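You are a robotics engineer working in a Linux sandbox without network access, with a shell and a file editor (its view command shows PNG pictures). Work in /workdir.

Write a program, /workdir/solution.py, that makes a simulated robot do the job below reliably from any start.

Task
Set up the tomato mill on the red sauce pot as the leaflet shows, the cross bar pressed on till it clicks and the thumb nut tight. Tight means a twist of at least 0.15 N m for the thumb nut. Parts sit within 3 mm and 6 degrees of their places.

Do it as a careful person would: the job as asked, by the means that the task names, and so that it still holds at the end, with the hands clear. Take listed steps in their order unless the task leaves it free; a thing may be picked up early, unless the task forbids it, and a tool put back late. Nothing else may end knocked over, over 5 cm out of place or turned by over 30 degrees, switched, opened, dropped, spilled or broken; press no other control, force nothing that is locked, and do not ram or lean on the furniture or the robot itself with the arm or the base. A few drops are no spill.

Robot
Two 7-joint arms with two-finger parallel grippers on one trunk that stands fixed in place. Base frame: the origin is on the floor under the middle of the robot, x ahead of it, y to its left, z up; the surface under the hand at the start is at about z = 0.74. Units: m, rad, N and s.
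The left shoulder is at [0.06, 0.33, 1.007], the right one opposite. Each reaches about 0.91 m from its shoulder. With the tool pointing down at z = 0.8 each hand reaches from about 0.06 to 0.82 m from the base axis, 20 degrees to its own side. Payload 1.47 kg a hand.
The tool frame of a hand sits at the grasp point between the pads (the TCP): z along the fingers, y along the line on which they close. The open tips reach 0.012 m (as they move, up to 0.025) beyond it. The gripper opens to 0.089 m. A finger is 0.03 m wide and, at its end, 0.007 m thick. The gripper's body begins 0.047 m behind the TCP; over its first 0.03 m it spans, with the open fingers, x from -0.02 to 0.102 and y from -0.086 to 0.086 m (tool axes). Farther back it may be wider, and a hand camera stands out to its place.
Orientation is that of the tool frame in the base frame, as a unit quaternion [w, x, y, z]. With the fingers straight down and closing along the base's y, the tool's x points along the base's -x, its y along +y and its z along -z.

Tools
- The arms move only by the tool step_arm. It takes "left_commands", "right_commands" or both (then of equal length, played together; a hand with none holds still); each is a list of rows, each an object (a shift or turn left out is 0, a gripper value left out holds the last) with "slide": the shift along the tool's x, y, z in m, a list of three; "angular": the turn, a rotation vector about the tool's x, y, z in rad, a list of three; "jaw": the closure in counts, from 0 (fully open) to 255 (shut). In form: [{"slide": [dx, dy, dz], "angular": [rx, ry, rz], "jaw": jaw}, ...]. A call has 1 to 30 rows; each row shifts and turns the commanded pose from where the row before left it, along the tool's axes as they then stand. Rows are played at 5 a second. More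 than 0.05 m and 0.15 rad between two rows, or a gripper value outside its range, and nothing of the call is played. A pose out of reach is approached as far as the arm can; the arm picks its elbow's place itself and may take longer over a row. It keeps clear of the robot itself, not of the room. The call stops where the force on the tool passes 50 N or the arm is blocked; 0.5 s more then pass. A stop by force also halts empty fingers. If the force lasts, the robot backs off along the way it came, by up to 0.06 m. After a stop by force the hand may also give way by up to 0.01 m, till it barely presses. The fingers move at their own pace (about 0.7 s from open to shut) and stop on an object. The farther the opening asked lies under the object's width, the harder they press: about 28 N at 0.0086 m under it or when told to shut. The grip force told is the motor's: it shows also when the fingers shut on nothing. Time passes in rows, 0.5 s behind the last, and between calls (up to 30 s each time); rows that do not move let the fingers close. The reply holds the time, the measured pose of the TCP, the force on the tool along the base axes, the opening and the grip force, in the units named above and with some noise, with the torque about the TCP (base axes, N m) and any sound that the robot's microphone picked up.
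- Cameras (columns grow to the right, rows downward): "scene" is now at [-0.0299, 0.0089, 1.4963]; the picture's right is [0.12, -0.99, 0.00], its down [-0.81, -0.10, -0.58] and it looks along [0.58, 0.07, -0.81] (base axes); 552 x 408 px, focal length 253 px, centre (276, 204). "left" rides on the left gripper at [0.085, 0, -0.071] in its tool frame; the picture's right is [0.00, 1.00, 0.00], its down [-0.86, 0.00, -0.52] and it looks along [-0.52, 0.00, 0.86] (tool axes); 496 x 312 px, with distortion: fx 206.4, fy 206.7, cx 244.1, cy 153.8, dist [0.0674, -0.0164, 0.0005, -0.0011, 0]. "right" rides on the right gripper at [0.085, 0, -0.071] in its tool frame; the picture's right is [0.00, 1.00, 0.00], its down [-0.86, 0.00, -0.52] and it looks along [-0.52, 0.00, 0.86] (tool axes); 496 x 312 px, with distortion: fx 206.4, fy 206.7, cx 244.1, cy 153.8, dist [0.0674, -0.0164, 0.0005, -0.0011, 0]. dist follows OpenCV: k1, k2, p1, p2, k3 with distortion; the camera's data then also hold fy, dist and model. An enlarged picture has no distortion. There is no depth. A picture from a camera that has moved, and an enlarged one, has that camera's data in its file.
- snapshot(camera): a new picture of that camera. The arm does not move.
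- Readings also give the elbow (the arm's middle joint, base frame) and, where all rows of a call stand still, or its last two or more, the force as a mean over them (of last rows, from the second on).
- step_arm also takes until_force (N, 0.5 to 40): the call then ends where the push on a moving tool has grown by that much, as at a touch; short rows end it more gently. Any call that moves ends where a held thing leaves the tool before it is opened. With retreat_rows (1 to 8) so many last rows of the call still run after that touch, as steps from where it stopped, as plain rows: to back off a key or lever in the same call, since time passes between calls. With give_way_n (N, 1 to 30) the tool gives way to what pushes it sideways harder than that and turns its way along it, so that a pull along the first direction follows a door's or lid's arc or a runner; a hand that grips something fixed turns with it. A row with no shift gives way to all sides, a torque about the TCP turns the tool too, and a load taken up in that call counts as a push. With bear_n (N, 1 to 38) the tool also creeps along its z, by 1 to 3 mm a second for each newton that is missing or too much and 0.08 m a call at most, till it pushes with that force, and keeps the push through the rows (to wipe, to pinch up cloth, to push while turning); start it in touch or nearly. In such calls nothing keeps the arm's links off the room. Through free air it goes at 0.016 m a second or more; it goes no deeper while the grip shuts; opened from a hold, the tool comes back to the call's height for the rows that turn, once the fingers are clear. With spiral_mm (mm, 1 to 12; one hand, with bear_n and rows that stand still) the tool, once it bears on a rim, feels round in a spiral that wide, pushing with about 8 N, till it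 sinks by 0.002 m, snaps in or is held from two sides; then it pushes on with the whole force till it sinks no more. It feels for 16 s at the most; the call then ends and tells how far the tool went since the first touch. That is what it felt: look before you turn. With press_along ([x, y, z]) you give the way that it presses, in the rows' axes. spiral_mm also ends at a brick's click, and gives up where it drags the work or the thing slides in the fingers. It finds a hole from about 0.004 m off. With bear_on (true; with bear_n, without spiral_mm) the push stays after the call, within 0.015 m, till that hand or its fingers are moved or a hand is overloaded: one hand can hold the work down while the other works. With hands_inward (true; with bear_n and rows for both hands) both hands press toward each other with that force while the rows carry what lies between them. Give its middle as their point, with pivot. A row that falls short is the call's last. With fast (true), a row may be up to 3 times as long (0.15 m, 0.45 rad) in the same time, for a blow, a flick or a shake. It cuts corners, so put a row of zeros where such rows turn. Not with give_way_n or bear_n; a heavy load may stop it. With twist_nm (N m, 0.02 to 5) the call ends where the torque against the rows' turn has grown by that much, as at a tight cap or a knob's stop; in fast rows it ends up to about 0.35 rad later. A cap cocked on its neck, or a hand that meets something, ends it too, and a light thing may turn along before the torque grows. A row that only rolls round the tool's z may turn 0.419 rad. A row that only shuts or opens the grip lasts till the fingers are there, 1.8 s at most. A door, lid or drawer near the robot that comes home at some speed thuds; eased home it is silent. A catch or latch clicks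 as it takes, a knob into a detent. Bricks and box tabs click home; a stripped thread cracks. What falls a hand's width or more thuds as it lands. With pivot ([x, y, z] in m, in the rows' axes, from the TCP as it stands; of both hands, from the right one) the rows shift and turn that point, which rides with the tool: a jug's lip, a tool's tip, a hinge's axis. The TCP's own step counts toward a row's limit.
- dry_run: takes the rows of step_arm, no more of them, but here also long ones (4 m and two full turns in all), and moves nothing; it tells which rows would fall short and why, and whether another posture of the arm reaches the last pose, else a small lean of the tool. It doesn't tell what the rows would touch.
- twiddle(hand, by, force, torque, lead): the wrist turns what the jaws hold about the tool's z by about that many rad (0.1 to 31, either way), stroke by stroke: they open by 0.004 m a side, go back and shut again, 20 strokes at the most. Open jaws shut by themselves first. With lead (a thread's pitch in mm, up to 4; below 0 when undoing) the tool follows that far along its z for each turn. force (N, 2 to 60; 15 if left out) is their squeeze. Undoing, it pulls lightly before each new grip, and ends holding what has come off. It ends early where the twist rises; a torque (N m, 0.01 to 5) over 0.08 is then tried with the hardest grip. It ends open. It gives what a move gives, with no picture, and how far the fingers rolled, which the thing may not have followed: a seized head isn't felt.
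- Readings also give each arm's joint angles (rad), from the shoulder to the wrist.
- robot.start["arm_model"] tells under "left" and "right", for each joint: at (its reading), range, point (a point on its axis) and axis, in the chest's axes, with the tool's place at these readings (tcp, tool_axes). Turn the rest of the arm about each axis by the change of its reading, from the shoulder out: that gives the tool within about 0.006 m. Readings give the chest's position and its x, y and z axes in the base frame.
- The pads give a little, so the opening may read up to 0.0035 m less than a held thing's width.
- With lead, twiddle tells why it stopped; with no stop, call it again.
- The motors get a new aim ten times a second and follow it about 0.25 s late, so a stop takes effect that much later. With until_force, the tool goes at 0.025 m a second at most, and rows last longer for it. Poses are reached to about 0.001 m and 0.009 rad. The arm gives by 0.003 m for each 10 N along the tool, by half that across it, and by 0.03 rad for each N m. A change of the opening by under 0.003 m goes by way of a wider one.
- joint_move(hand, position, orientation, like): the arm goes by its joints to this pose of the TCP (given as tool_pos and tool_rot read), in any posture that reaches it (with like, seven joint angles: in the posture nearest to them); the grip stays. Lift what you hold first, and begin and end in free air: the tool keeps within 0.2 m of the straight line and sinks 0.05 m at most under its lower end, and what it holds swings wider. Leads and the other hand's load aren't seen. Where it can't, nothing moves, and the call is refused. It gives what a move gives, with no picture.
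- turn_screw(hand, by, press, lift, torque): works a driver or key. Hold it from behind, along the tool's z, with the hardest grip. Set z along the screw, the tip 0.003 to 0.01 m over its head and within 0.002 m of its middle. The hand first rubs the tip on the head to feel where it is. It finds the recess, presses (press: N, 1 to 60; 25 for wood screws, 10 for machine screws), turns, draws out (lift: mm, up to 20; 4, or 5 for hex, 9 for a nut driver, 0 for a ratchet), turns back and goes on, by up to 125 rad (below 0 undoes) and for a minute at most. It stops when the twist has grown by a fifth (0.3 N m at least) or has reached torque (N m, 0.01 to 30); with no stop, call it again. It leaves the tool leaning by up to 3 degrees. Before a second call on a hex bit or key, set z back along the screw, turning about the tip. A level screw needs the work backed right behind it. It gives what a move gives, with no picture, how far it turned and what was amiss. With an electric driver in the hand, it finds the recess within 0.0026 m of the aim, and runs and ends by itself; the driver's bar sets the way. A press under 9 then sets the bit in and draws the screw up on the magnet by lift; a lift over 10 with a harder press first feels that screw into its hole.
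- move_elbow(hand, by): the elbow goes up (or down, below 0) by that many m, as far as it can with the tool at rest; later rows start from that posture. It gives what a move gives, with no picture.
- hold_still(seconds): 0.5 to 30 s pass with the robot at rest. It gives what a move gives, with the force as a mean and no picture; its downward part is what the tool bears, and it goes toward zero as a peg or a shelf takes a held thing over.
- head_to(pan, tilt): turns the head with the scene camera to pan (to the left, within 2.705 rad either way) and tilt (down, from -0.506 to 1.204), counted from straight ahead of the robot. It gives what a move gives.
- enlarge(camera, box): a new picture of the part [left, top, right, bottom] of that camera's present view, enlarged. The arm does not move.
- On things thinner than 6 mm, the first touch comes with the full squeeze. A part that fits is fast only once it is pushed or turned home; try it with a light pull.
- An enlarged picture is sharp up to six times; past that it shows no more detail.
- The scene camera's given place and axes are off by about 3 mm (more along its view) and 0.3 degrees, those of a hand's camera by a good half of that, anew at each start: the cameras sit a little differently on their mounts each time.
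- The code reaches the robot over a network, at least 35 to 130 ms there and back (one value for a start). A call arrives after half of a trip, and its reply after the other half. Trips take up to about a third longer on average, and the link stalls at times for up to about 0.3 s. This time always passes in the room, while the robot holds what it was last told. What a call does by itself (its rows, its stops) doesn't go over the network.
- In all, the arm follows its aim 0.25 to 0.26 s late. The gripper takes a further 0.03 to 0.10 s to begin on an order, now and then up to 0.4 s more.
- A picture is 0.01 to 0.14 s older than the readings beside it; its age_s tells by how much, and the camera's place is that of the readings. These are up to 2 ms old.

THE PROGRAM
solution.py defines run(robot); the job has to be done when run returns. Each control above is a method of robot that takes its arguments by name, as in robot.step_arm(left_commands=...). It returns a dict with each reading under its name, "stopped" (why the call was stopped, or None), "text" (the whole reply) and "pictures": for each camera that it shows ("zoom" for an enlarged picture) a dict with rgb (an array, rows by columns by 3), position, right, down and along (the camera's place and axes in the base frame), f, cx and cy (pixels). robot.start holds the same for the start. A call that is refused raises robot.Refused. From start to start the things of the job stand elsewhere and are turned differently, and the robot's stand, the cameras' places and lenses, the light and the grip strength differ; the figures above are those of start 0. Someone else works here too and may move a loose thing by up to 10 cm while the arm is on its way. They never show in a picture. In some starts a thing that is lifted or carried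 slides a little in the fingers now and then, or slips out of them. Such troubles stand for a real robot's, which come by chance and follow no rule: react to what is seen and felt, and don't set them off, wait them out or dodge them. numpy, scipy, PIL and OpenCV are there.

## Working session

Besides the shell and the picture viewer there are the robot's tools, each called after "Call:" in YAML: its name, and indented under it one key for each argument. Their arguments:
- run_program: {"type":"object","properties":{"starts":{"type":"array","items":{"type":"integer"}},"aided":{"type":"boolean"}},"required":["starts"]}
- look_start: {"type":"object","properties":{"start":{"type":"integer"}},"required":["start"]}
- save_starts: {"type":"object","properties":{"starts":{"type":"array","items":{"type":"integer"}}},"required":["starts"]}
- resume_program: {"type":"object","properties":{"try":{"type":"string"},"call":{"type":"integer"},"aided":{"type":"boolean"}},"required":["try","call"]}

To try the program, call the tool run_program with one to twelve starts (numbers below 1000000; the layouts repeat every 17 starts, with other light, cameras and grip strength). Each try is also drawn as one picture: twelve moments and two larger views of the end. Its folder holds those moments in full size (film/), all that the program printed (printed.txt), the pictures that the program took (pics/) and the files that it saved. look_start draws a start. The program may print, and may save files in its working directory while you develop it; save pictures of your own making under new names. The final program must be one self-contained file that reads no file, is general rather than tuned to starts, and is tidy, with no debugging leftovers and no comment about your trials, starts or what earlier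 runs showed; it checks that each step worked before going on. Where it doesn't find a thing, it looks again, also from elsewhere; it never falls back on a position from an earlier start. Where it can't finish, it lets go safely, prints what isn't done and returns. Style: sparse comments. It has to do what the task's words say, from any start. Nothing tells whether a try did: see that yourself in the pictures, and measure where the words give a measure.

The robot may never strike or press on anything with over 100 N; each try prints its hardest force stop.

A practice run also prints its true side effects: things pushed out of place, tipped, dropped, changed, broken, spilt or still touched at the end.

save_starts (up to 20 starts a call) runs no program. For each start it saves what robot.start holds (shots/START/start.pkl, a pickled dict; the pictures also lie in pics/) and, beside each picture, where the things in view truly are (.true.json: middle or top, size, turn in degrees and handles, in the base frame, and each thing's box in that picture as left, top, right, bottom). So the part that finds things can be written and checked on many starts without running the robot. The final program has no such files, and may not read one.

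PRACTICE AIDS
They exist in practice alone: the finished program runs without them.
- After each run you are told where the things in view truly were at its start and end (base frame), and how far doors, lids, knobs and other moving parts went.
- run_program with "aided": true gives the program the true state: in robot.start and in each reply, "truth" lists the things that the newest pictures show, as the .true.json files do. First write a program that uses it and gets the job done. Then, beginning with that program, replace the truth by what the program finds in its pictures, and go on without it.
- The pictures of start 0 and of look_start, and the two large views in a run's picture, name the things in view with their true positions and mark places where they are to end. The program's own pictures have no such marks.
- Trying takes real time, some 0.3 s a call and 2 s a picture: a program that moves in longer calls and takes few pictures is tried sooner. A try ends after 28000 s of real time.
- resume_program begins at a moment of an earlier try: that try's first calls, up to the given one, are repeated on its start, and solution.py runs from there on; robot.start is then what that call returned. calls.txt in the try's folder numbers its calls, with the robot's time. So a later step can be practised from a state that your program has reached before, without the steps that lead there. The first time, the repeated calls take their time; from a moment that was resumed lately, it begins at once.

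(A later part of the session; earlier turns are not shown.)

```bash
cd /workdir; wc src/*.py; cat src/80_job.py
```

```text
  109   331  2359 src/10_head.py
  192  1109  8564 src/20_shapes.py
  231  1651 12807 src/30_vision.py
  186  1335 10733 src/40_survey.py
  194  1538 10326 src/50_room.py
  191  1163 10061 src/60_arm.py
  285  1924 16161 src/70_scene.py
  515  3449 27875 src/80_job.py
   16    61   552 src/90_run.py
 1919 12561 99438 total
# ---------------------------------------------------------------- the job

ORDER = ("bowl", "disc", "paddle", "spring", "bar", "crank", "nut")
REACH = 0.67
TWIST = 0.25

# For each part: what it sits on, and in how many ways round. Then, in mm: its height over that thing's foot;
# how far over its seat it arrives, and is lined up; how far short of its seat it may be let go; its play.
SEATS = dict(bowl=("pot", 2, 64, 65, 15, 6, 3), disc=("bowl", 12, 4, 105, 10, 4, 2), paddle=("disc", 12, 3, 95, 24, 5, 1),
             spring=("paddle", 12, 46, 100, 79, 30, 1), bar=("bowl", 2, 84, 68, 48, 9, 0.6),
             crank=("paddle", 4, 95, 50, 30, 4, 0.6), nut=("paddle", 12, 113, 35, 12, 3, 0.6))


class Job(Scene):
    """The steps of the job. unsure is set while the mill may have been shifted unseen."""

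    unsure = False

    def seats(self, name):
        """The poses in which the part belongs on what has been set up so far."""
        base, ways, height = SEATS[name][:3]
        T = self.things[base]
        p = place(T, height * MM * Z)
        if "paddle" in self.fitted and name != "bowl":
            p[:2] = place(self.things["paddle"], 0.11 * Z)[:2]
        yaws = bearing(T[:, 0]) + around(ways) + (TURN / 4 if name == "bar" else 0)
        if name == "bowl":
            towards = self.things[name][:3, 0] if name in self.fitted else [-1, 0.5, 0]
            yaws = [yaws[np.argmax(heading(yaws) @ towards)]]
        drops = (0, 0.02) if name == "spring" else (0,)
        return [frame(p + drop * Z, rot(yaw * Z)) for drop in drops for yaw in yaws]

    def rests(self, arm, name, R=np.eye(3), spare=0):
        """Poses for the part, tipped by R, on a free and handy spot of the table, and on so many less handy ones."""
        obstacles, hull = self.obstacles(name), SHAPES[name].hull @ R.T
        spots = grid(np.arange(self.table[0] + 0.08, 0.7, 0.03), np.arange(self.wall + 0.17, self.table[2] - 0.13, 0.03),
                     [TABLE - hull[:, 2].min()])
        out = norm((spots - arm.chain.shoulder)[:, :2])
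        costs = (ramp(obstacles.room(spots, TABLE + 0.03), 0.14, 0.04) + ramp(abs(out - 0.45), 0.1, 0.25)
                 + 0.5 * norm((spots - self.things[name][:3, 3])[:, :2]))
        ranked = []
        for yaw in np.pi + spread(1.2, 0.4) if name == "bowl" else around(8):
            points = spots[:, None] + hull[::len(hull) // 60] @ rot(yaw * Z).T
            free = np.minimum(obstacles.room(points), points[..., 0] - self.table[0]).min(1)
            cost = costs + 2 * ramp(free, 0.04, 0.01) + 9 * (free < 0.01)
            for _ in range(1 + spare):
                spot = spots[cost.argmin()]
                ranked.append((cost.min(), frame(spot, rot(yaw * Z) @ R)))
                cost = cost + 9 * (norm(spots - spot) < 0.08)
        return [T for cost, T in ranked if cost < min(entry[0] for entry in ranked) + 0.7 + 0.4 * spare]

    def stopovers(self, arm, name):
        """Sets of poses in which to put the part down for a new grip.

        Upright is best; next comes lying where it can be had better; last, tipped so that it topples when let go.
        """
        upright = self.rests(arm, name, spare=3)
        yield self.rests(arm, name)
        yield upright
        T = self.things[name]
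        if lean(T) > 1 and name != "bar":
            overturned = lean(T) > 2.3
            lying = self.rests(arm, name, rot(X * TURN / 4) if overturned else T[:3, :3], 2)
            for P in sorted(lying, key=lambda P: P[:3, 2] @ unit(P[:3, 3] - arm.chain.shoulder))[:12]:
                if self.fitting_hold(arm, name, P) or self.plan(arm, name, self.holds(arm, name, P, True), upright, 0.06):
                    yield [shifted(P @ spin(roll), 0.01 * Z) for roll in around(24)] if overturned and name == "nut" else [P]
        if lean(T) > 0.5 or aloft(name, T):
            R = rot(X * TURN / 4) if name == "bar" else T[:3, :3]
            for angle in (30, -30) + (150, -150) * (name == "bar") + (0,) * int(aloft(name, T)):
                yield self.rests(arm, name, rot(angle * DEG * unit(R[:, 0] * [1, 1, 0])) @ R, 3)

    def setting(self, arm, grasp, width, goals, rise, obstacles):
        """The goal at which a part held like that is best set down: (cost, goal, joint angles over it), or None."""
        lowest = min((goal[2, 3] for goal in goals), default=0)
        goals = [goal for goal in goals if goal[2, :3] @ grasp[2, :3] < 0.1 and abs(goal[2, :3] @ grasp[1, :3]) < 0.6]
        options = [(50 * (goal[2, 3] - lowest), [shifted(goal, h * Z) @ inv(grasp) for h in (lowest + rise - goal[2, 3], 0)],
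                    width + 0.01) for goal in goals]
        return next(((cost, goals[i], q) for cost, i, q in arm.choose(options, obstacles)), None)

    def holds(self, arm, name, T, makeshift=False):
        """The best ways to pick the part up at T: each a cost, and what grasp() needs to know."""
        obstacles, hull, options, details = self.obstacles(name), SHAPES[name].hull, [], []
        for alias in aliases(name, T):
            for cost, P, width in grips(name, alias, makeshift):
                for extra, gap in ((0.7, width + 0.007), (0, width + 0.014)):
                    if obstacles.of_hand(P, gap) > 50:
                        break
                    if hand_gaps(P, gap, place(alias, hull)).min() > 0.5 * MM:
                        options.append((cost + extra, [P @ frame(-0.07 * Z), P, shifted(P, 0.03 * Z)], gap))
                        details.append((alias, inv(P) @ alias, width, gap))
        return [(cost, (*details[i], q)) for cost, i, q in arm.choose(options, obstacles, 40)]

    def plan(self, arm, name, holds, goals, rise):
        """The best of the holds that also serves to set the part down at one of the goals, or None."""
        obstacles, best, least = self.obstacles(name), None, np.inf
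        for cost, hold in holds:
            setting = cost < least - 0.5 and self.setting(arm, *hold[1:3], goals, rise, obstacles)
            if setting and cost + setting[0] < least:
                best, least = hold, cost + setting[0]
        return best

    def fitting_hold(self, arm, name, T):
        return self.plan(arm, name, self.holds(arm, name, T), self.seats(name), SEATS[name][3] * MM)

    def grasp(self, arm, name, views, T, grasp, width, gap, q):
        """Closes the hand on the part at T, after a last look that it is still there."""
        shape, others = SHAPES[name], self.neighbours(name, T)
        self.things[name] = T
        arm.open(gap)
        arm.travel(T @ inv(grasp) @ frame(-0.07 * Z), q, self.obstacles())
        views = views + [arm.photo(place(T, shape.hull), 0.008)]
        T = fit(views, shape, *settled(name, T), others, reaches=(2, 1, 0.8))
        shares = agreement(views, shape, T, others)
        if shares[-1] < 0.45 * shares[:-1].mean():
            raise Setback(f"the {name} has been moved")
        goal = T @ inv(grasp)
        arm.slide(goal @ frame(-0.07 * Z), still=0)
        arm.slide(goal, step=0.005, until_force=5)
        if norm((arm.pose - goal)[:3, 3]) > 0.003:
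            raise Setback(f"the hand met something on its way to the {name}")
        grasp = inv(arm.pose) @ T
        grasp[1, 3] -= (inv(arm.pose) @ goal)[1, 3]
        arm.shut()
        if not 0.6 * width < arm.gap < width + 0.004:
            raise Setback(f"the hand did not get hold of the {name}")
        self.things[name] = T
        arm.held, arm.grasp, arm.width = name, grasp, width

    def way_out(self, arm, name):
        """The straight move that takes the held part out of the mill and past most of what is in its way."""
        obstacles, hull = self.obstacles(name), place(arm.pose, arm.load())
        rise = max(SEATS[name][3] * MM, TABLE + 0.155 - hull[:, 2].min())
        ways = [rise * R[2] / R[2, 2] for R in [np.eye(3)] + tipped(15, 8) + tipped(30, 12) + tipped(45, 12)]

        def cost(way):
            steps = np.linspace(0.1, 1, 16)[:, None] * way
            hand = max(obstacles.of_hand(shifted(arm.pose, step), arm.gap) for step in steps)
            return 30 * ramp(obstacles.gaps(hull + steps[:, None], 0.01), 0.004, 0.001).mean(1).max() + hand + norm(way) / rise

        return min(ways, key=cost)

    def pick(self, arm, name, views, hold):
        self.grasp(arm, name, views, *hold)
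        if not aloft(name, self.things[name]):
            arm.shift(0.03 * Z, step=0.006)
        elif not arm.shift(self.way_out(arm, name), step=0.005, until_force=9 if name == "bowl" else 5):
            self.release(arm, 0.08)
            raise Setback(f"the {name} is stuck")
        arm.taken = arm.aim, arm.read("joint angles")

    def release(self, arm, rise):
        """Lets go, and draws the fingers up along their own faces."""
        self.things[arm.held] = arm.pose @ arm.grasp
        arm.open(arm.width + 0.012)
        across = arm.pose[:3, 1]
        arm.shift(rise * unit(Z - across[2] * across), step=0.012)

    def put_down(self, arm, depth):
        """Lowers the held part until it touches, and lets go."""
        if arm.shift((0.015 - depth) * Z, step=0.005, until_force=5):
            arm.shift(-0.026 * Z, step=0.0015, until_force=4)
        self.release(arm, 0.07)

    def set_aside(self, arm, goals=()):
        """Puts the held part down at one of the goals, or on another free spot, or else back where it was."""
        obstacles = self.obstacles(arm.held)
        setting = (self.setting(arm, arm.grasp, arm.width, goals, 0.06, obstacles)
                   or self.setting(arm, arm.grasp, arm.width, self.rests(arm, arm.held, spare=3), 0.06, obstacles))
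        stop = (shifted(setting[1], 0.06 * Z) @ inv(arm.grasp), setting[2]) if setting else arm.taken
        arm.travel(*stop, obstacles)
        self.put_down(arm, 0.06)

    def rake(self, arm, name):
        """Draws a part that cannot be gripped where it lies out into the open, with the finger tips."""
        T, obstacles, rests = self.things[name], self.obstacles(name), self.rests(arm, name)
        hull, middle = place(T, SHAPES[name].hull), place(T, SHAPES[name].centre) * [1, 1, 0]
        level, gap = hull[:, 2].min() + 0.0025, min(0.3 * SHAPES[name].radius, 0.03)
        options, moves = [], []
        for length, angle in product((0.035, 0.06), around(24)):
            way = heading(angle)
            if way @ (rests[0][:3, 3] - T[:3, 3]) < 0 or obstacles.gaps(hull[::10] + length * way + 0.005 * Z).min() < 0.004:
                continue
            met = hull[abs((hull - middle) @ np.cross(Z, way)) < gap / 2 + 0.01]
            for tilt, flip in product(np.array([20, 30, 45]) * DEG, around(2)):
                behind = ((met - middle) @ way - (met[:, 2] - level).clip(0) * np.tan(tilt)).min() - 0.0025
                P = frame(middle + behind * way + level * Z, pointing(angle + np.pi, tilt)) @ frame([PAD, 0, -TIP]) @ spin(flip)
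                options.append((tilt + 10 * length, [shifted(P, 0.06 * Z), P, shifted(P, (length + 0.003) * way)], gap))
                moves.append(length * way)
        for _, i, q in arm.choose(options, obstacles, 6):
            if self.plan(arm, name, self.holds(arm, name, shifted(T, moves[i]), True), rests, 0.06):
                above, first, last = options[i][1]
                arm.open(gap)
                arm.travel(above, q, self.obstacles())
                if not arm.slide(first, step=0.005, until_force=4):
                    raise Setback(f"the fingers did not get behind the {name}")
                arm.slide(last, step=0.004, until_force=12)
                self.things[name] = shifted(T, moves[i])
                arm.shift(0.05 * Z)
                return
        del self.things[name]
        raise Setback(f"the {name} lies where the hand cannot get at it")

    def relay(self, hand, arm, name, views):
        """Lets that hand move the part to where the arm can grip it better; tells whether it could."""
        holds = self.holds(hand, name, self.things[name], True)
        for goals in self.stopovers(arm, name) if holds else []:
            hold = self.plan(hand, name, holds, goals, 0.06)
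            if hold:
                self.use(hand)
                self.pick(hand, name, views, hold)
                self.set_aside(hand, goals)
                return True
        return False

    def fetch(self, arm, name):
        """Picks the part up in a grip fit for its seat; first moves it to where that can be had, if need be."""
        for _ in range(5):
            views = self.locate(arm, name)
            if self.seated(name) and (name != "bar" or arm.snapped):
                return
            hold = self.fitting_hold(arm, name, self.things[name])
            if hold:
                self.pick(arm, name, views, hold)
                return self.look_in_hand(arm)
            if not any(self.relay(hand, arm, name, views) for hand in (arm, self.other(arm))):
                self.rake(arm, name)
        raise Setback(f"no good grip was found on the {name}")

    def insert(self, arm, goal, slack, play, tries):
        """Lowers the tool to goal in small steps, and tells whether it got there.

        Each time the part catches, the likeliest spot beside is tried.
        """
        spots = grid(spread(5 * play, play / 2), spread(5 * play, play / 2), [0])
        likely = (1 + (norm(spots) / (2 * play)) ** 2) ** -2.0
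        spot = here = goal[:3, 3] * [1, 1, 0]
        ledge, free = np.inf, arm.read("mean force")
        while tries:
            push, height = arm.read("wrist_force") - free, arm.pose[2, 3] - goal[2, 3]
            pressing = push[2] > 2.5 + abs(free[2])
            if height < slack and (pressing or arm.aim[2, 3] < goal[2, 3] - 3.9 * MM):
                return True
            if pressing:
                if height < ledge - 0.003:
                    chance, ledge, centre = likely, height, spot
                chance = chance * (1 - 0.9 * np.exp(-0.5 * (norm(spots + centre - here) / play) ** 2))
                spot, tries = centre + spots[chance.argmax()], tries - 1
                arm.shift((arm.pose[2, 3] + 0.004 - arm.aim[2, 3]) * Z, still=0)
                arm.shift(spot - here - 1.5 * MM * Z, still=0)
            else:
                here = arm.pose[:3, 3] * [1, 1, 0]
                spot = here + 2 * give(push) if give(push).any() else spot
                arm.shift(0.5 * (spot - here) - (1.4 if min(height, abs(height - ledge)) < 0.003 else 2.5) * MM * Z, still=0)
        return False

    def click(self, arm):
        """Presses the bar onto the pins, giving way to them; tells whether it was heard to snap on."""
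        for _ in range(20):
            if not arm.snapped:
                push, turn = arm.read("wrist_force"), arm.read("wrist_torque")[2]
                P = shifted(arm.aim, give(push) - 1.2 * MM * (push[2] < 14) * Z)
                arm.slide(frame(P[:3, 3], rot(0.045 * turn * (abs(turn) > 0.05) * Z) @ P[:3, :3]))
        return arm.snapped

    def turn_over(self):
        """Passes the bar on edge to the left hand, which lays it down other side up."""
        giver, taker, obstacles = self.right, self.left, self.obstacles("bar")
        self.things["bar"] = giver.pose @ giver.grasp
        gap, rests = giver.width + 0.02, self.rests(giver, "bar", spare=3)
        grasps = [spin(flip) @ giver.grasp @ frame(x * X) for flip in around(2) for x in (0.05, -0.05)]
        poses = [frame(spot, rot(roll * Y) @ rot(X * TURN / 4)) for spot in grid((0.36, 0.44), spread(0.1, 0.1), [1.12])
                 for roll in around(8)]
        offers = [(-obstacles.room(T[:3, 3], 0.8), [T @ inv(giver.grasp)], giver.gap) for T in poses]
        for (_, i, q), grasp in product(giver.choose(offers, obstacles, 12), grasps):
            P = aliases("bar", poses[i])[1] @ inv(grasp)
            ranked = taker.choose([(0, [P @ frame(-0.07 * Z), P], gap)], obstacles)
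            if ranked and self.setting(taker, grasp, giver.width, rests, 0.06, obstacles):
                giver.travel(offers[i][1][0], q, obstacles)
                self.look_in_hand(giver)
                T = aliases("bar", giver.pose @ giver.grasp)[1]
                self.grasp(taker, "bar", [giver.photo(place(T, SHAPES["bar"].hull), 0.01)], T, grasp, giver.width, gap, ranked[0][2])
                giver.open(gap)
                giver.slide(giver.aim @ frame(-0.07 * Z))
                self.use(taker)
                return self.set_aside(taker, rests)

    def check_base(self, arm, name):
        """Looks at what the held part goes onto; gives the move by which that has been shifted since it was measured."""
        base = "pot" if name == "bowl" else "bowl"
        shape, T = SHAPES[base], self.things[base]
        views = [arm.photo(place(T, shape.hull), 0.015)]
        others = [(SHAPES[name], arm.pose @ arm.grasp)] + [(SHAPES[part], self.things[part]) for part in self.fitted[1:]]
        starts = [T] + scan(views, shape, turned(base, T), grid(spread(0.016, 0.002), spread(0.016, 0.002), [0]), 0.002, 2)
        fits = [fit(views, shape, P, [0.005, 0.005, 0.0003, 0.002, 0.002, 0.1], others) for P in starts]
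        seen = max(fits, key=lambda P: agreement(views, shape, P, others)[0])
        if agreement(views, shape, seen, others)[0] < 0.33:
            raise Setback(f"the {base} has been moved")
        way, turn = (seen - T)[:3, 3] * [1, 1, 0], rotvec(seen @ inv(T))[2]
        move = nudge(T, way, turn) if norm(way) > 0.002 or abs(turn) > 1.5 * DEG else np.eye(4)
        self.things.update({part: move @ self.things[part] for part in self.fitted or [base]})
        return move

    def put_on(self, arm, name):
        rise, entry, slack, play = np.array(SEATS[name][3:]) * MM
        obstacles, self.unsure = self.obstacles(name), name != "bowl"
        setting = self.setting(arm, arm.grasp, arm.width, self.seats(name), rise, obstacles)
        if not setting:
            raise Setback(f"the {name} cannot be brought to its place as it is held")
        _, seat, q = setting

        def tool(height):
            return shifted(seat, height * Z) @ inv(arm.grasp)

        arm.travel(tool(rise), q, obstacles)
        del self.things[name]
        for tries in (10, 24):
            seat = self.check_base(arm, name) @ seat
            self.look_in_hand(arm)
            arm.slide(tool(rise), still=0)
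            if not arm.slide(tool(entry), step=0.005, until_force=5):
                arm.shift(0.005 * Z)
            self.look_in_hand(arm)
            arm.slide(tool(entry), still=3)
            arm.snapped = False
            if self.insert(arm, tool(0), slack, play, tries):
                break
            arm.shift((tool(rise)[2, 3] - arm.aim[2, 3]) * Z, step=0.005)
        else:
            raise Setback(f"the {name} does not go into its place")
        if name == "bar" and not self.click(arm):
            arm.shift((tool(rise)[2, 3] - arm.aim[2, 3]) * Z, step=0.005)
            self.turn_over()
            raise Setback("the bar did not click on")
        self.release(arm, tool(rise)[2, 3] - arm.aim[2, 3])
        self.things[name] = seat

    def seated(self, name):
        T, seat = self.things[name], self.seats(name)[0]
        off, high, leaning = dict(bowl=(9, 2, 1.6), disc=(4, 4, 4), paddle=(4, 4, 4), bar=(3, 2.5, 4)).get(name, (5, 4, 12))
        if name == "bowl" and abs(wrap(bearing(T[:, 0]) - bearing(seat[:, 0]), np.pi)) > 15 * DEG:
            return False
        return norm((T - seat)[:2, 3]) < off * MM and -0.008 < T[2, 3] - seat[2, 3] < high * MM and lean(T) < leaning * DEG

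    def verify(self, arm, name):
        """Looks that the part sits well, and measures anew what the next part goes onto."""
        self.inspect(arm, name, *dict(disc=["bowl"], spring=["paddle", "bowl"], bar=["paddle"], crank=["paddle"]).get(name, []))
        if not self.seated(name):
            raise Setback(f"the {name} does not sit in its place")

    def drag(self, arm, name, views, goal):
        """Grips a thing and slides it to goal, with all that hangs on it."""
        T = self.things[name]
        move, way = goal @ inv(T), unit((goal - T)[:3, 3])
        found = grips(name, T, True)
        options = [(cost + 3 * abs(P[:3, 0] @ way), [P @ frame(-0.07 * Z), P, move @ P, shifted(move @ P, 0.06 * Z)], width + 0.016)
                   for cost, P, width in found]
        ranked = arm.choose(options, self.obstacles(name))
        if not ranked:
            raise Setback(f"the {name} cannot be gripped to move it")
        _, i, q = ranked[0]
        self.grasp(arm, name, views, T, inv(found[i][1]) @ T, found[i][2], options[i][2], q)
        goal = move @ self.things[name] @ inv(arm.grasp)
        if arm.slide(goal, step=0.005, until_force=20):
            arm.steer(goal[:3, 3])
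        self.release(arm, 0.06)

    def bring_pot(self):
        """Draws the pot nearer if the right hand could not work over it."""
        for _ in range(3):
            views = self.locate(self.left, "pot")
            T, obstacles = self.things["pot"], self.obstacles("pot")
            if norm((T[:3, 3] - self.right.chain.shoulder)[:2]) < REACH:
                return
            moves = grid(spread(0.24, 0.01), spread(0.24, 0.01), [0])
            out = norm((T[:3, 3] + moves - self.right.chain.shoulder)[:, :2])
            moves = moves[(out < REACH - 0.008) & (out > REACH - 0.03)]
            hull = place(T, SHAPES["pot"].hull[::12])
            free = np.min([obstacles.room(hull + share * moves[:, None]).min(1) for share in (0.33, 0.67, 1)], axis=0)
            move = moves[np.argmin(norm(moves) + 0.1 * ramp(free, 0.03, 0.005) + (free < 0.005))]
            self.drag(self.left, "pot", views, shifted(T, move))
        raise Setback("the pot is out of reach")

    def find_mill(self):
        """Finds the bowl on the pot; the pot and what has been fitted are where it has taken them."""
        before = self.things["bowl"]
        carried = {name: self.things.pop(name) for name in ["pot"] + self.fitted[1:]}
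        try:
            self.locate(self.right, "bowl")
        finally:
            move = self.things.setdefault("bowl", before) @ inv(before)
            self.things.update({name: move @ T for name, T in carried.items()})
        try:
            self.inspect(self.right, self.fitted[-1], *{"paddle"} & set(self.fitted[:-1]))
        except Setback as setback:
            print(f"{setback}: something may have fallen on it")

    def install(self, name):
        arm = self.left if name == "bowl" else self.right
        if not arm.mount.any():
            self.locate(arm, "bowl")
        if name == "bowl" and not ("bowl" in self.things and aloft(name, self.things[name])):
            self.bring_pot()
        elif self.unsure:
            self.find_mill()
        self.unsure = False
        self.fetch(arm, name)
        if arm.held:
            self.put_on(arm, name)
            self.verify(arm, name)
        self.unsure = False
        self.fitted.append(name)

    def over_nut(self):
        """Brings the open right hand down round the nut."""
        arm, obstacles = self.right, self.obstacles("nut")
        spot = self.things["nut"][:3, 3] + (TIP + 0.0045) * Z
        outward = bearing(spot - arm.chain.shoulder)
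        options = [(abs(a), [frame(spot + h * Z, pointing(outward + a)) for h in (0.035, 0)], 0.04) for a in spread(1.5, 0.5)]
        ranked = arm.choose(options, obstacles)
        if not ranked:
            raise Setback("the nut is out of reach")
        above, down = options[ranked[0][1]][1]
        arm.open(0.04)
        arm.travel(above, ranked[0][2], self.obstacles())
        if not arm.slide(down, step=0.005, until_force=5):
            raise Setback("the hand met something on its way to the nut")

    def block_crank(self):
        """Holds the shut left fingers in the knob's way, so that the paddle cannot turn with the nut."""
        arm, obstacles = self.left, self.obstacles(beside=self.right)
        centre = place(self.things["paddle"], 0.129 * Z)
        options = []
        for angle, tilt in product(around(24), (85, 70)):
            P = frame(centre + 0.07 * heading(angle), pointing(angle + np.pi, tilt * DEG)) @ frame(-TIP * Z)
            options.append((abs(wrap(angle - 2.1)) + (tilt < 80), [P @ frame(-0.06 * Z), P], 0))
        ranked = arm.choose(options, obstacles)
        if not ranked:
            raise Setback("the left hand cannot get at the crank")
        before, post = options[ranked[0][1]][1]
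        arm.shut()
        arm.travel(before, ranked[0][2], obstacles)
        if not arm.slide(post, step=0.005, until_force=4):
            raise Setback("the left hand met something on its way to the crank")
        return before

    def tighten(self):
        self.use(self.right)
        self.over_nut()
        before, tight = self.block_crank(), False
        for _ in range(6):
            reply = self.right.call("twiddle", hand="right", by=12, lead=1, torque=TWIST)
            self.right.aim = self.right.pose
            tight = "torque asked for" in str(reply["stopped"])
            if tight:
                break
        self.right.open(0.04)
        self.right.shift(0.04 * Z)
        knob = bearing((before - self.things["paddle"])[:3, 3]) + 0.27
        self.left.slide(before, step=0.01)
        turn = spin(knob - bearing(self.things["crank"][:, 0]))
        self.things["paddle"] = self.things["paddle"] @ turn
        self.things["crank"] = frame(place(self.things["paddle"], 0.095 * Z), rot(knob * Z))
        self.things["nut"] = frame(place(self.things["paddle"], 0.107 * Z))
        self.inspect(self.right, "crank", "nut")
        if not tight or self.things["nut"][2, 3] > TABLE + HOOKED + 0.1165 or lean(self.things["crank"]) > 4 * DEG:
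            raise Setback("the nut is not tight")

    def centre(self):
        """Sees that the mill stands true on the pot; if not, moves it by the bar."""
        for tolerance in (1.0, 1.2, 1.6, 2.0):
            views = self.inspect(self.right, "pot", "bowl", "bar")
            seat, bowl = self.seats("bowl")[0], self.things["bowl"]
            miss, turn = (seat - bowl)[:3, 3] * [1, 1, 0], rotvec(seat @ inv(bowl))[2]
            if norm(miss) < tolerance * MM and abs(turn) < 3.5 * DEG:
                return
            moved = {name: nudge(bowl, miss, turn) @ self.things[name] for name in self.fitted}
            self.drag(self.right, "bar", views, moved["bar"])
            self.things.update(moved)
        raise Setback("the mill does not stay in the middle of the pot")

    def back_off(self, arm):
        """Frees the hand and takes it clear of the work."""
        if arm.held in ("pot", *self.fitted) or not arm.held and arm.read("grasp_force") > 5 and arm.gap > 0.002:
            arm.open(arm.gap + 0.012)
        try:
            if arm.pose[2, 3] < 1.0:
                arm.aim = arm.pose
                sideways = arm.pose[2, 2] > -0.4 and not arm.held
                arm.shift(-0.06 * arm.pose[:3, 2] if sideways else np.clip(0.985 - arm.pose[2, 3], 0.02, 0.13) * Z, step=0.008)
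            if arm.held:
                self.things[arm.held] = arm.pose @ arm.grasp
                self.set_aside(arm)
        except Setback as setback:
            print(f"setback: {setback}")
            if arm.held:
                self.put_down(arm, arm.pose[2, 3] - TABLE)

    def persist(self, step, *arguments):
        """Does a step, starting it afresh after each setback."""
        for tries_left in range(4, -1, -1):
            try:
                return step(*arguments)
            except Setback as setback:
                print(f"setback: {setback}")
                self.back_off(self.right)
                self.back_off(self.left)
                if not tries_left:
                    raise


def give(push):
    """The sideways shift that takes a push off the tool."""
    return 0.15 * MM * push * [1, 1, 0] * (norm(push[:2]) > 1.3)
```

```bash
cd /workdir; cat src/90_run.py; cat src/70_scene.py
```

```text
def run(robot):
    job = Job(robot)
    steps = [("look over the table", job.survey)] + [(f"fit the {name}", job.install, name) for name in ORDER]
    steps += [("tighten the nut", job.tighten), ("centre the mill", job.centre)]
    try:
        while steps:
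            job.persist(*steps[0][1:])
            steps.pop(0)
    except Setback:
        print("Not done:", ", ".join(step[0] for step in steps))
    else:
        print("The mill is set up.")
    for arm in (job.left, job.right):
        with suppress(Setback):
            job.park(arm)

# ---------------------------------------------------------------- knowing where things are

# The share of a thing's edges that the pictures must bear out.
SEEN = dict(pot=0.27, bowl=0.36, disc=0.36, paddle=0.4, spring=0.33, bar=0.45, crank=0.42, nut=0.33)
HOOKED = 0.064
PARKED = dict(left=frame([0.30, 0.42, 1.28], pointing(0.2)), right=frame([0.30, -0.31, 1.30], pointing(0.1)))


def turned(name, T):
    """The pose T, and those turned a little from it about the upright."""
    step = min(0.004 / SHAPES[name].radius, 0.1)
    angles = [0] if name in ("disc", "nut", "spring") else spread(max(4 * step, 0.22), step)
    return [frame(T[:3, 3], rot(a * Z) @ T[:3, :3]) for a in angles]


def likely_poses(name, T):
    """The poses to try for a part that was seen only roughly at T."""
    if name == "bowl" or aloft(name, T):
        return turned(name, T) + [T @ spin(a) for a in around(120) if name == "bowl"]
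    unsure = name in ("pot", "paddle", "spring", "nut") or lean(T) > 0.3
    turns = [P[:3, :3] for P in turned(name, T)] + (postures(name, False) if unsure else [])
    return [shifted(resting(name, R), place(T, SHAPES[name].centre) * [1, 1, 0]) for R in turns]


class Scene:
    """The poses of the things, and the ways to look at them."""

    def __init__(self, robot):
        self.robot, self.readings = robot, dict(robot.start)
        self.left, self.right = Arm(robot, self.readings, "left"), Arm(robot, self.readings, "right")
        self.things, self.fitted = {}, []
        self.table, self.wall, self.fixtures, self.backdrop = None, None, np.array([[1.1, 0, 1.0]]), []

    def obstacles(self, without=None, beside=None):
        clouds = [place(T, SHAPES[name].hull) for name, T in self.things.items() if name != without]
        return Obstacles(self.wall, np.vstack([self.fixtures] + clouds + ([beside.outline()] if beside else [])))

    def neighbours(self, name, T):
        """The things that may hide some of a part at T."""
        middle = place(T, SHAPES[name].centre)
        shapes = [(SHAPES[other], pose) for other, pose in self.things.items() if other != name]
        return [(shape, pose) for shape, pose in shapes
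                if norm(place(pose, shape.centre) - middle) < shape.radius + SHAPES[name].radius + 0.02]

    def go(self, arm, goal):
        """Takes the hand to a pose high over the table."""
        q = arm.chain.solve(goal[None], 0)[0][0]
        if self.wall is not None:
            return arm.travel(goal, q, self.obstacles())
        if arm.aim[1, 3] < -0.32:
            arm.shift([0, -0.29 - arm.aim[1, 3], 0.05], step=0.04)
        arm.swing(goal, q)

    def park(self, arm):
        if norm((arm.pose - PARKED[arm.side])[:3, 3]) > 0.01:
            self.go(arm, PARKED[arm.side])

    def other(self, arm):
        return self.left if arm is self.right else self.right

    def use(self, arm):
        self.park(self.other(arm))

    def tiles(self, camera, low, high, tile):
        """Enlarged pictures that cover that part of the camera's view."""
        corners = grid(*(np.linspace(a, b - t, int(np.ceil((b - a) / t - 1e-6))) for a, b, t in zip(low, high, tile)))
        return [self.robot.enlarge(camera=camera, box=[int(n) for n in (*c, *(c + tile))])["pictures"]["zoom"] for c in corners]

    def from_head(self):
        """The table as the head sees it; as the right hand does, if that picture is washed out."""
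        self.park(self.left)
        self.park(self.right)
        self.robot.head_to(pan=0.0, tilt=0.93)
        whole = self.robot.snapshot(camera="scene")["pictures"]["scene"]
        if not 15 < np.median(whole["rgb"]) < 190:
            return self.from_above()
        view, region = View(whole), grid((0.15, 0.9), (-0.68, 0.55), (TABLE, TABLE + 0.12))
        u = view.project(region).clip(0, view.size)
        tiles = self.tiles("scene", u.min(0), u.max(0), 0.6 * view.f * view.size / view.size[0])
        return Overview(View(stitch([whole] + tiles, camera_axes(whole), region)))

    def from_above(self):
        """The table as the right hand's camera sees it, swivelled about its lens high over the middle."""
        arm, pictures = self.right, []
        self.park(self.left)
        size = np.array(arm.camera["rgb"].shape[1::-1])
        for tilt in (0, 19, 38):
            R = pointing(0, tilt * DEG)
            P = frame([0.52, -0.1, 1.3] - R @ arm.eye[:3, 3], R)
            if tilt:
                arm.slide(P, still=3)
            else:
                self.go(arm, P)
            pictures += self.tiles("right", size * [0, 0.16], size * [1, 0.55], 0.39 * size)
        region = grid((0.15, 1.05), (-0.72, 0.6), [TABLE])
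        return Overview(View(stitch(pictures, np.c_[-Y, -X, -Z], region)))

    def survey(self):
        """Finds the table, the wall, what stands at the back, and roughly all the parts."""
        overview = self.from_head()
        self.table, leaflet = overview.table(), overview.leaflet()
        self.wall = self.table[1] - 0.013
        if leaflet is not None:
            sheet = resample(np.array([leaflet[:2], leaflet[:1:-1]]), 0.01)
            self.fixtures = resample(sheet.swapaxes(0, 1), 0.01).reshape(-1, 3)
            self.backdrop.append(leaflet[None])
            overview.claim(leaflet[None])
        for name in overview.SPOTS:
            found = overview.search(name, self.table, [(SHAPES[other], T) for other, T in self.things.items()])
            if found:
                self.things[name] = found[0][1]
                if name not in ("board", "bar"):
                    overview.claim(place(found[0][1], SHAPES[name].faces))
            if name == "bowl":
                cans = overview.cans(self.table)
                self.fixtures = np.vstack([self.fixtures, cans.reshape(-1, 3)])
                self.backdrop.append(np.hstack([cans + 0.015 * Y, cans - 0.015 * Y]))
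                overview.claim(self.backdrop[-1])

    def sightings(self, overview, name):
        """Up to three different places where the part may be, the likeliest first."""
        others = [(SHAPES[other], T) for other, T in self.things.items() if other != name]
        for polygons in self.backdrop:
            overview.claim(polygons)
        for other, T in self.things.items():
            if other not in (name, "board", "bar"):
                overview.claim(place(T, SHAPES[other].faces))
        height = TABLE + HOOKED * (name in self.fitted)
        found = [entry for unusual in (False, True) for entry in overview.search(name, self.table, others, unusual, height)]
        found, places = sorted(found, key=lambda entry: -entry[0]), []
        for score, T in found:
            middle = place(T, SHAPES[name].centre)
            fresh = all(norm(middle - place(P, SHAPES[name].centre)) > 0.02 or abs(lean(P) - lean(T)) > 1 for P in places)
            if fresh and score > max(0.15, 0.6 * found[0][0]):
                places.append(T)
        return places[:3]

    def floor(self, points):
        """How low a fallen part can lie at each of the points."""
        if not self.fitted:
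            return TABLE
        bowl = self.things["bowl"][:3, 3]
        bottom = 0.007 if "disc" in self.fitted else -HOOKED
        heights = [bottom, 0.007, 0.013, 0.074, -HOOKED]
        return bowl[2] + np.interp(norm((points - bowl)[..., :2]), [0.056, 0.057, 0.063, 0.095, 0.096], heights)

    def in_mill(self, arm, name):
        """The likeliest pose of a part, supposing that it has fallen into the mill or onto the pot."""
        shape, views, foot = SHAPES[name], [], self.things["pot"][:3, 3]
        step = np.clip(shape.radius / 4, 0.006, 0.009)
        spots = grid(spread(0.1, step), spread(0.1, step), np.arange(0.075, 0.19, step))
        spots = foot + spots[norm(spots[:, :2]) < np.minimum(0.02 + 0.54 * spots[:, 2], 0.1)]
        spots = spots[self.obstacles(name).gaps(spots) < shape.radius]
        for _ in range(3):
            self.station(arm, foot + 0.11 * Z, 0.26, views)
            views.append(arm.photo(foot + ring(0.075, 0.11), 0.6 * shape.radius))
        return rummage(views, shape, [(SHAPES[other], T) for other, T in self.things.items()], spots, step, self.floor)[0]

    def guesses(self, arm, name):
        """Where to look for a part: where it last was, then where the head, a look into the mill or one from above suggest."""
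        if name in self.things:
            yield self.things[name]
        self.things.pop(name, None)
        yield from self.sightings(self.from_head(), name)
        self.things.pop(name, None)
        if name not in ("pot", *self.fitted) and arm.mount.any():
            yield self.in_mill(arm, name)
        self.things.pop(name, None)
        yield from self.sightings(self.from_above(), name)
        self.things.pop(name, None)

    def station(self, arm, spot, distance, earlier, slant=0.0):
        """Brings the hand's camera to look at spot from that far, and from another side than in the earlier views."""
        obstacles, options = self.obstacles(arm.held), []
        outward = bearing(spot - arm.chain.shoulder)
        leans = [np.eye(3)] + [rot(tilt * DEG * np.cross(heading(outward + side), Z))
                               for tilt in (20, 40) for side in (0, -0.7, 0.7, np.pi)] + [rot(np.cross(heading(outward), Z))]
        for R, yaw, farther in product(leans, around(12), (0, 0.05)):
            R = R @ pointing(yaw)
            ray = R @ rot(-26 * DEG * Y) @ Z
            P = frame(spot - (distance + farther) * ray - R @ arm.eye[:3, 3], R)
            alike = sum(ramp(np.arccos(np.clip(ray @ unit(spot - view.pose[:3, 3]), -1, 1)), 0.65, 0.1)
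                        + 0.3 * max(R[:, 1] @ view.pose[:3, 0], 0) for view in earlier)
            blocked = obstacles.tree.query(spot - np.arange(0.04, distance, 0.01)[:, None] * ray)[0].min() < 0.008
            options.append((1.5 * alike + blocked + 6 * farther + (2 + 4 * slant) * abs(np.cos(slant) + ray[2]), [P], arm.gap))
        ranked = arm.choose(options, obstacles, care=0.02)
        if not ranked:
            raise Setback("no place from which to look")
        arm.travel(options[ranked[0][1]][1][0], ranked[0][2], obstacles)

    def photograph(self, arm, names, margin):
        """Views of each of the parts from several sides; more of them while the camera has yet to be calibrated."""
        shape, T, views = SHAPES[names[0]], self.things[names[0]], {name: [] for name in names}
        spot, distance, count = place(T, shape.centre), 0.18 + 0.6 * shape.radius, 2 if arm.mount.any() else 4
        slant = 55 * DEG if names[0] == "pot" and self.fitted else 0
        if aloft(names[0], T):
            if names[0] == "bowl" or lean(T) < 0.2 and norm((T - self.things["bowl"])[:2, 3]) < 0.012:
                spot = T[:3, 3] * [1, 1, 0] + (TABLE + 0.15) * Z
            else:
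                distance, count = distance + max(TABLE + 0.15 - spot[2], 0), 3
        for _ in range(3 if slant else count):
            self.station(arm, spot, distance, views[names[0]], slant)
            for name in names:
                views[name].append(arm.photo(place(self.things[name], SHAPES[name].hull), margin))
        return views

    def match(self, arm, name, views, starts, shifts, step):
        """Takes the best match in the views for the part's pose, if all of them bear it out."""
        shape, others = SHAPES[name], self.neighbours(name, starts[0])
        fits = []
        for T in scan(views, shape, starts, shifts, step):
            T = fit(views, shape, T, [0.01, 0.01, 0.004, 0.05, 0.05, 0.3], others, reaches=(5, 3, 1.5))
            fits.append(fit(views, shape, *settled(name, T), others, reaches=(2, 1.5, 0.8)))
        T = max(fits, key=lambda pose: agreement(views, shape, pose, others).sum())
        calibrating = not arm.mount.any()
        if calibrating:
            level = frame([*T[:2, 3], TABLE + HOOKED * aloft(name, T)], rot(bearing(T[:, 0]) * Z))
            T = fit(views, shape, level, [0.01, 0.01, 0.0002, 0.003, 0.003, 0.2], others, calibrate=True,
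                    reaches=(4, 3, 2, 1.5, 1, 0.8))
        shares = agreement(views, shape, T, others)
        spare = 1 if aloft(name, T) and name not in self.fitted else len(shares) - 1
        if len(shares) < 2 or shares.mean() < SEEN[name] or np.sort(shares)[spare - 1] < 0.7 * SEEN[name]:
            arm.mount *= not calibrating
            raise Setback(f"the {name} is not where it was expected")
        self.things[name] = T

    def locate(self, arm, name):
        """Finds a part that lies about; gives the close views of it."""
        shape = SHAPES[name]
        span = 0.03 if shape.radius < 0.03 else 0.021
        for guess in self.guesses(arm, name):
            self.use(arm)
            self.things[name] = guess
            starts = likely_poses(name, guess)
            shifts = grid(spread(span, 0.003), spread(span, 0.003), [0] if name == "pot" else [0, 0.004, 0.008, 0.012])
            try:
                views = self.photograph(arm, [name], 0.02 if aloft(name, guess) else span + 0.006)[name]
                if aloft(name, guess) and name not in self.fitted:
                    others, step = self.neighbours(name, guess), np.clip(shape.radius / 10, 0.003, 0.006)
                    spots = place(guess, shape.centre) + grid(*[spread(4 * step, step)] * 3)
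                    starts, shifts = [guess] + rummage(views, shape, others, spots, step, self.floor)[:3], np.zeros((1, 3))
                self.match(arm, name, views, starts, shifts, 0.003)
                return views
            except Setback as setback:
                print(f"{setback}: looking further")
        raise Setback(f"the {name} is nowhere to be seen")

    def inspect(self, arm, *names):
        """Measures parts whose places are nearly known; gives the views of the last."""
        self.use(arm)
        views = self.photograph(arm, names, 0.012)
        shifts = grid(spread(0.008, 0.002), spread(0.008, 0.002), spread(0.006, 0.003))
        for name in names:
            self.match(arm, name, views[name], turned(name, self.things[name]), shifts, 0.002)
        return views[names[-1]]

    def look_in_hand(self, arm):
        """Measures how the held part sits between the fingers, where it can sink and swing but hardly shift sideways."""
        shape, tool = SHAPES[arm.held], arm.pose
        believed, across = tool @ arm.grasp, tool[:3, 1]
        level = unit(np.cross(across, Z))
        pinch = frame(place(tool, (TIP - 0.008) * Z), np.c_[level, across, np.cross(level, across)])
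        views, others = [arm.photo(place(believed, shape.hull), 0.012)], self.neighbours(arm.held, believed)
        about = dict(others=others, axes=pinch[:3, :3], pivot=(inv(believed) @ pinch)[:3, 3])
        side, sway, sag = np.clip(0.01 * shape.radius, 0.15 * MM, MM), min(shape.radius, 0.04), 0.01
        turns, shifts = grid([0], spread(0.25, min(0.002 / shape.radius, 0.08)), [0]), grid([0], [0], spread(0.024, 0.0015))
        if arm.held == "bowl":
            sag, turns, shifts = 0.06, grid(*[spread(0.08, 0.04)] * 3), grid([0], [0], spread(0.009, 0.003))
        best = fit(views, shape, believed, [side, 0.4 * MM, MM, sag, sway, sag], **about)
        share = agreement(views, shape, best, others)[0]
        starts = [pinch @ frame(R=rot(turn)) @ inv(pinch) @ believed for turn in turns]
        for T in scan(views, shape, starts, shifts @ pinch[:3, :3].T, norm(shifts[1] - shifts[0]), 5):
            T = fit(views, shape, T, [side, 0.4 * MM, 3 * MM, sag, 2 * sway, sag], reaches=(4, 3, 1.5, 0.8), **about)
            change = 5 * norm(place(T, about["pivot"]) - pinch[:3, 3]) + 0.01 / shape.radius * norm(rotvec(T @ inv(believed)))
            rival = agreement(views, shape, T, others)[0] - 0.03 - change
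            if rival > share:
                best, share = T, rival
        if arm.held == "bowl":
            slips = spread(0.22, 0.015)
            best = best @ spin(max(slips, key=lambda a: agreement(views, shape, best @ spin(a), others)[0] - 0.1 * abs(a)))
        if share < 0.2:
            raise Setback(f"the {arm.held} does not sit well in the hand")
        arm.grasp = inv(tool) @ best
```

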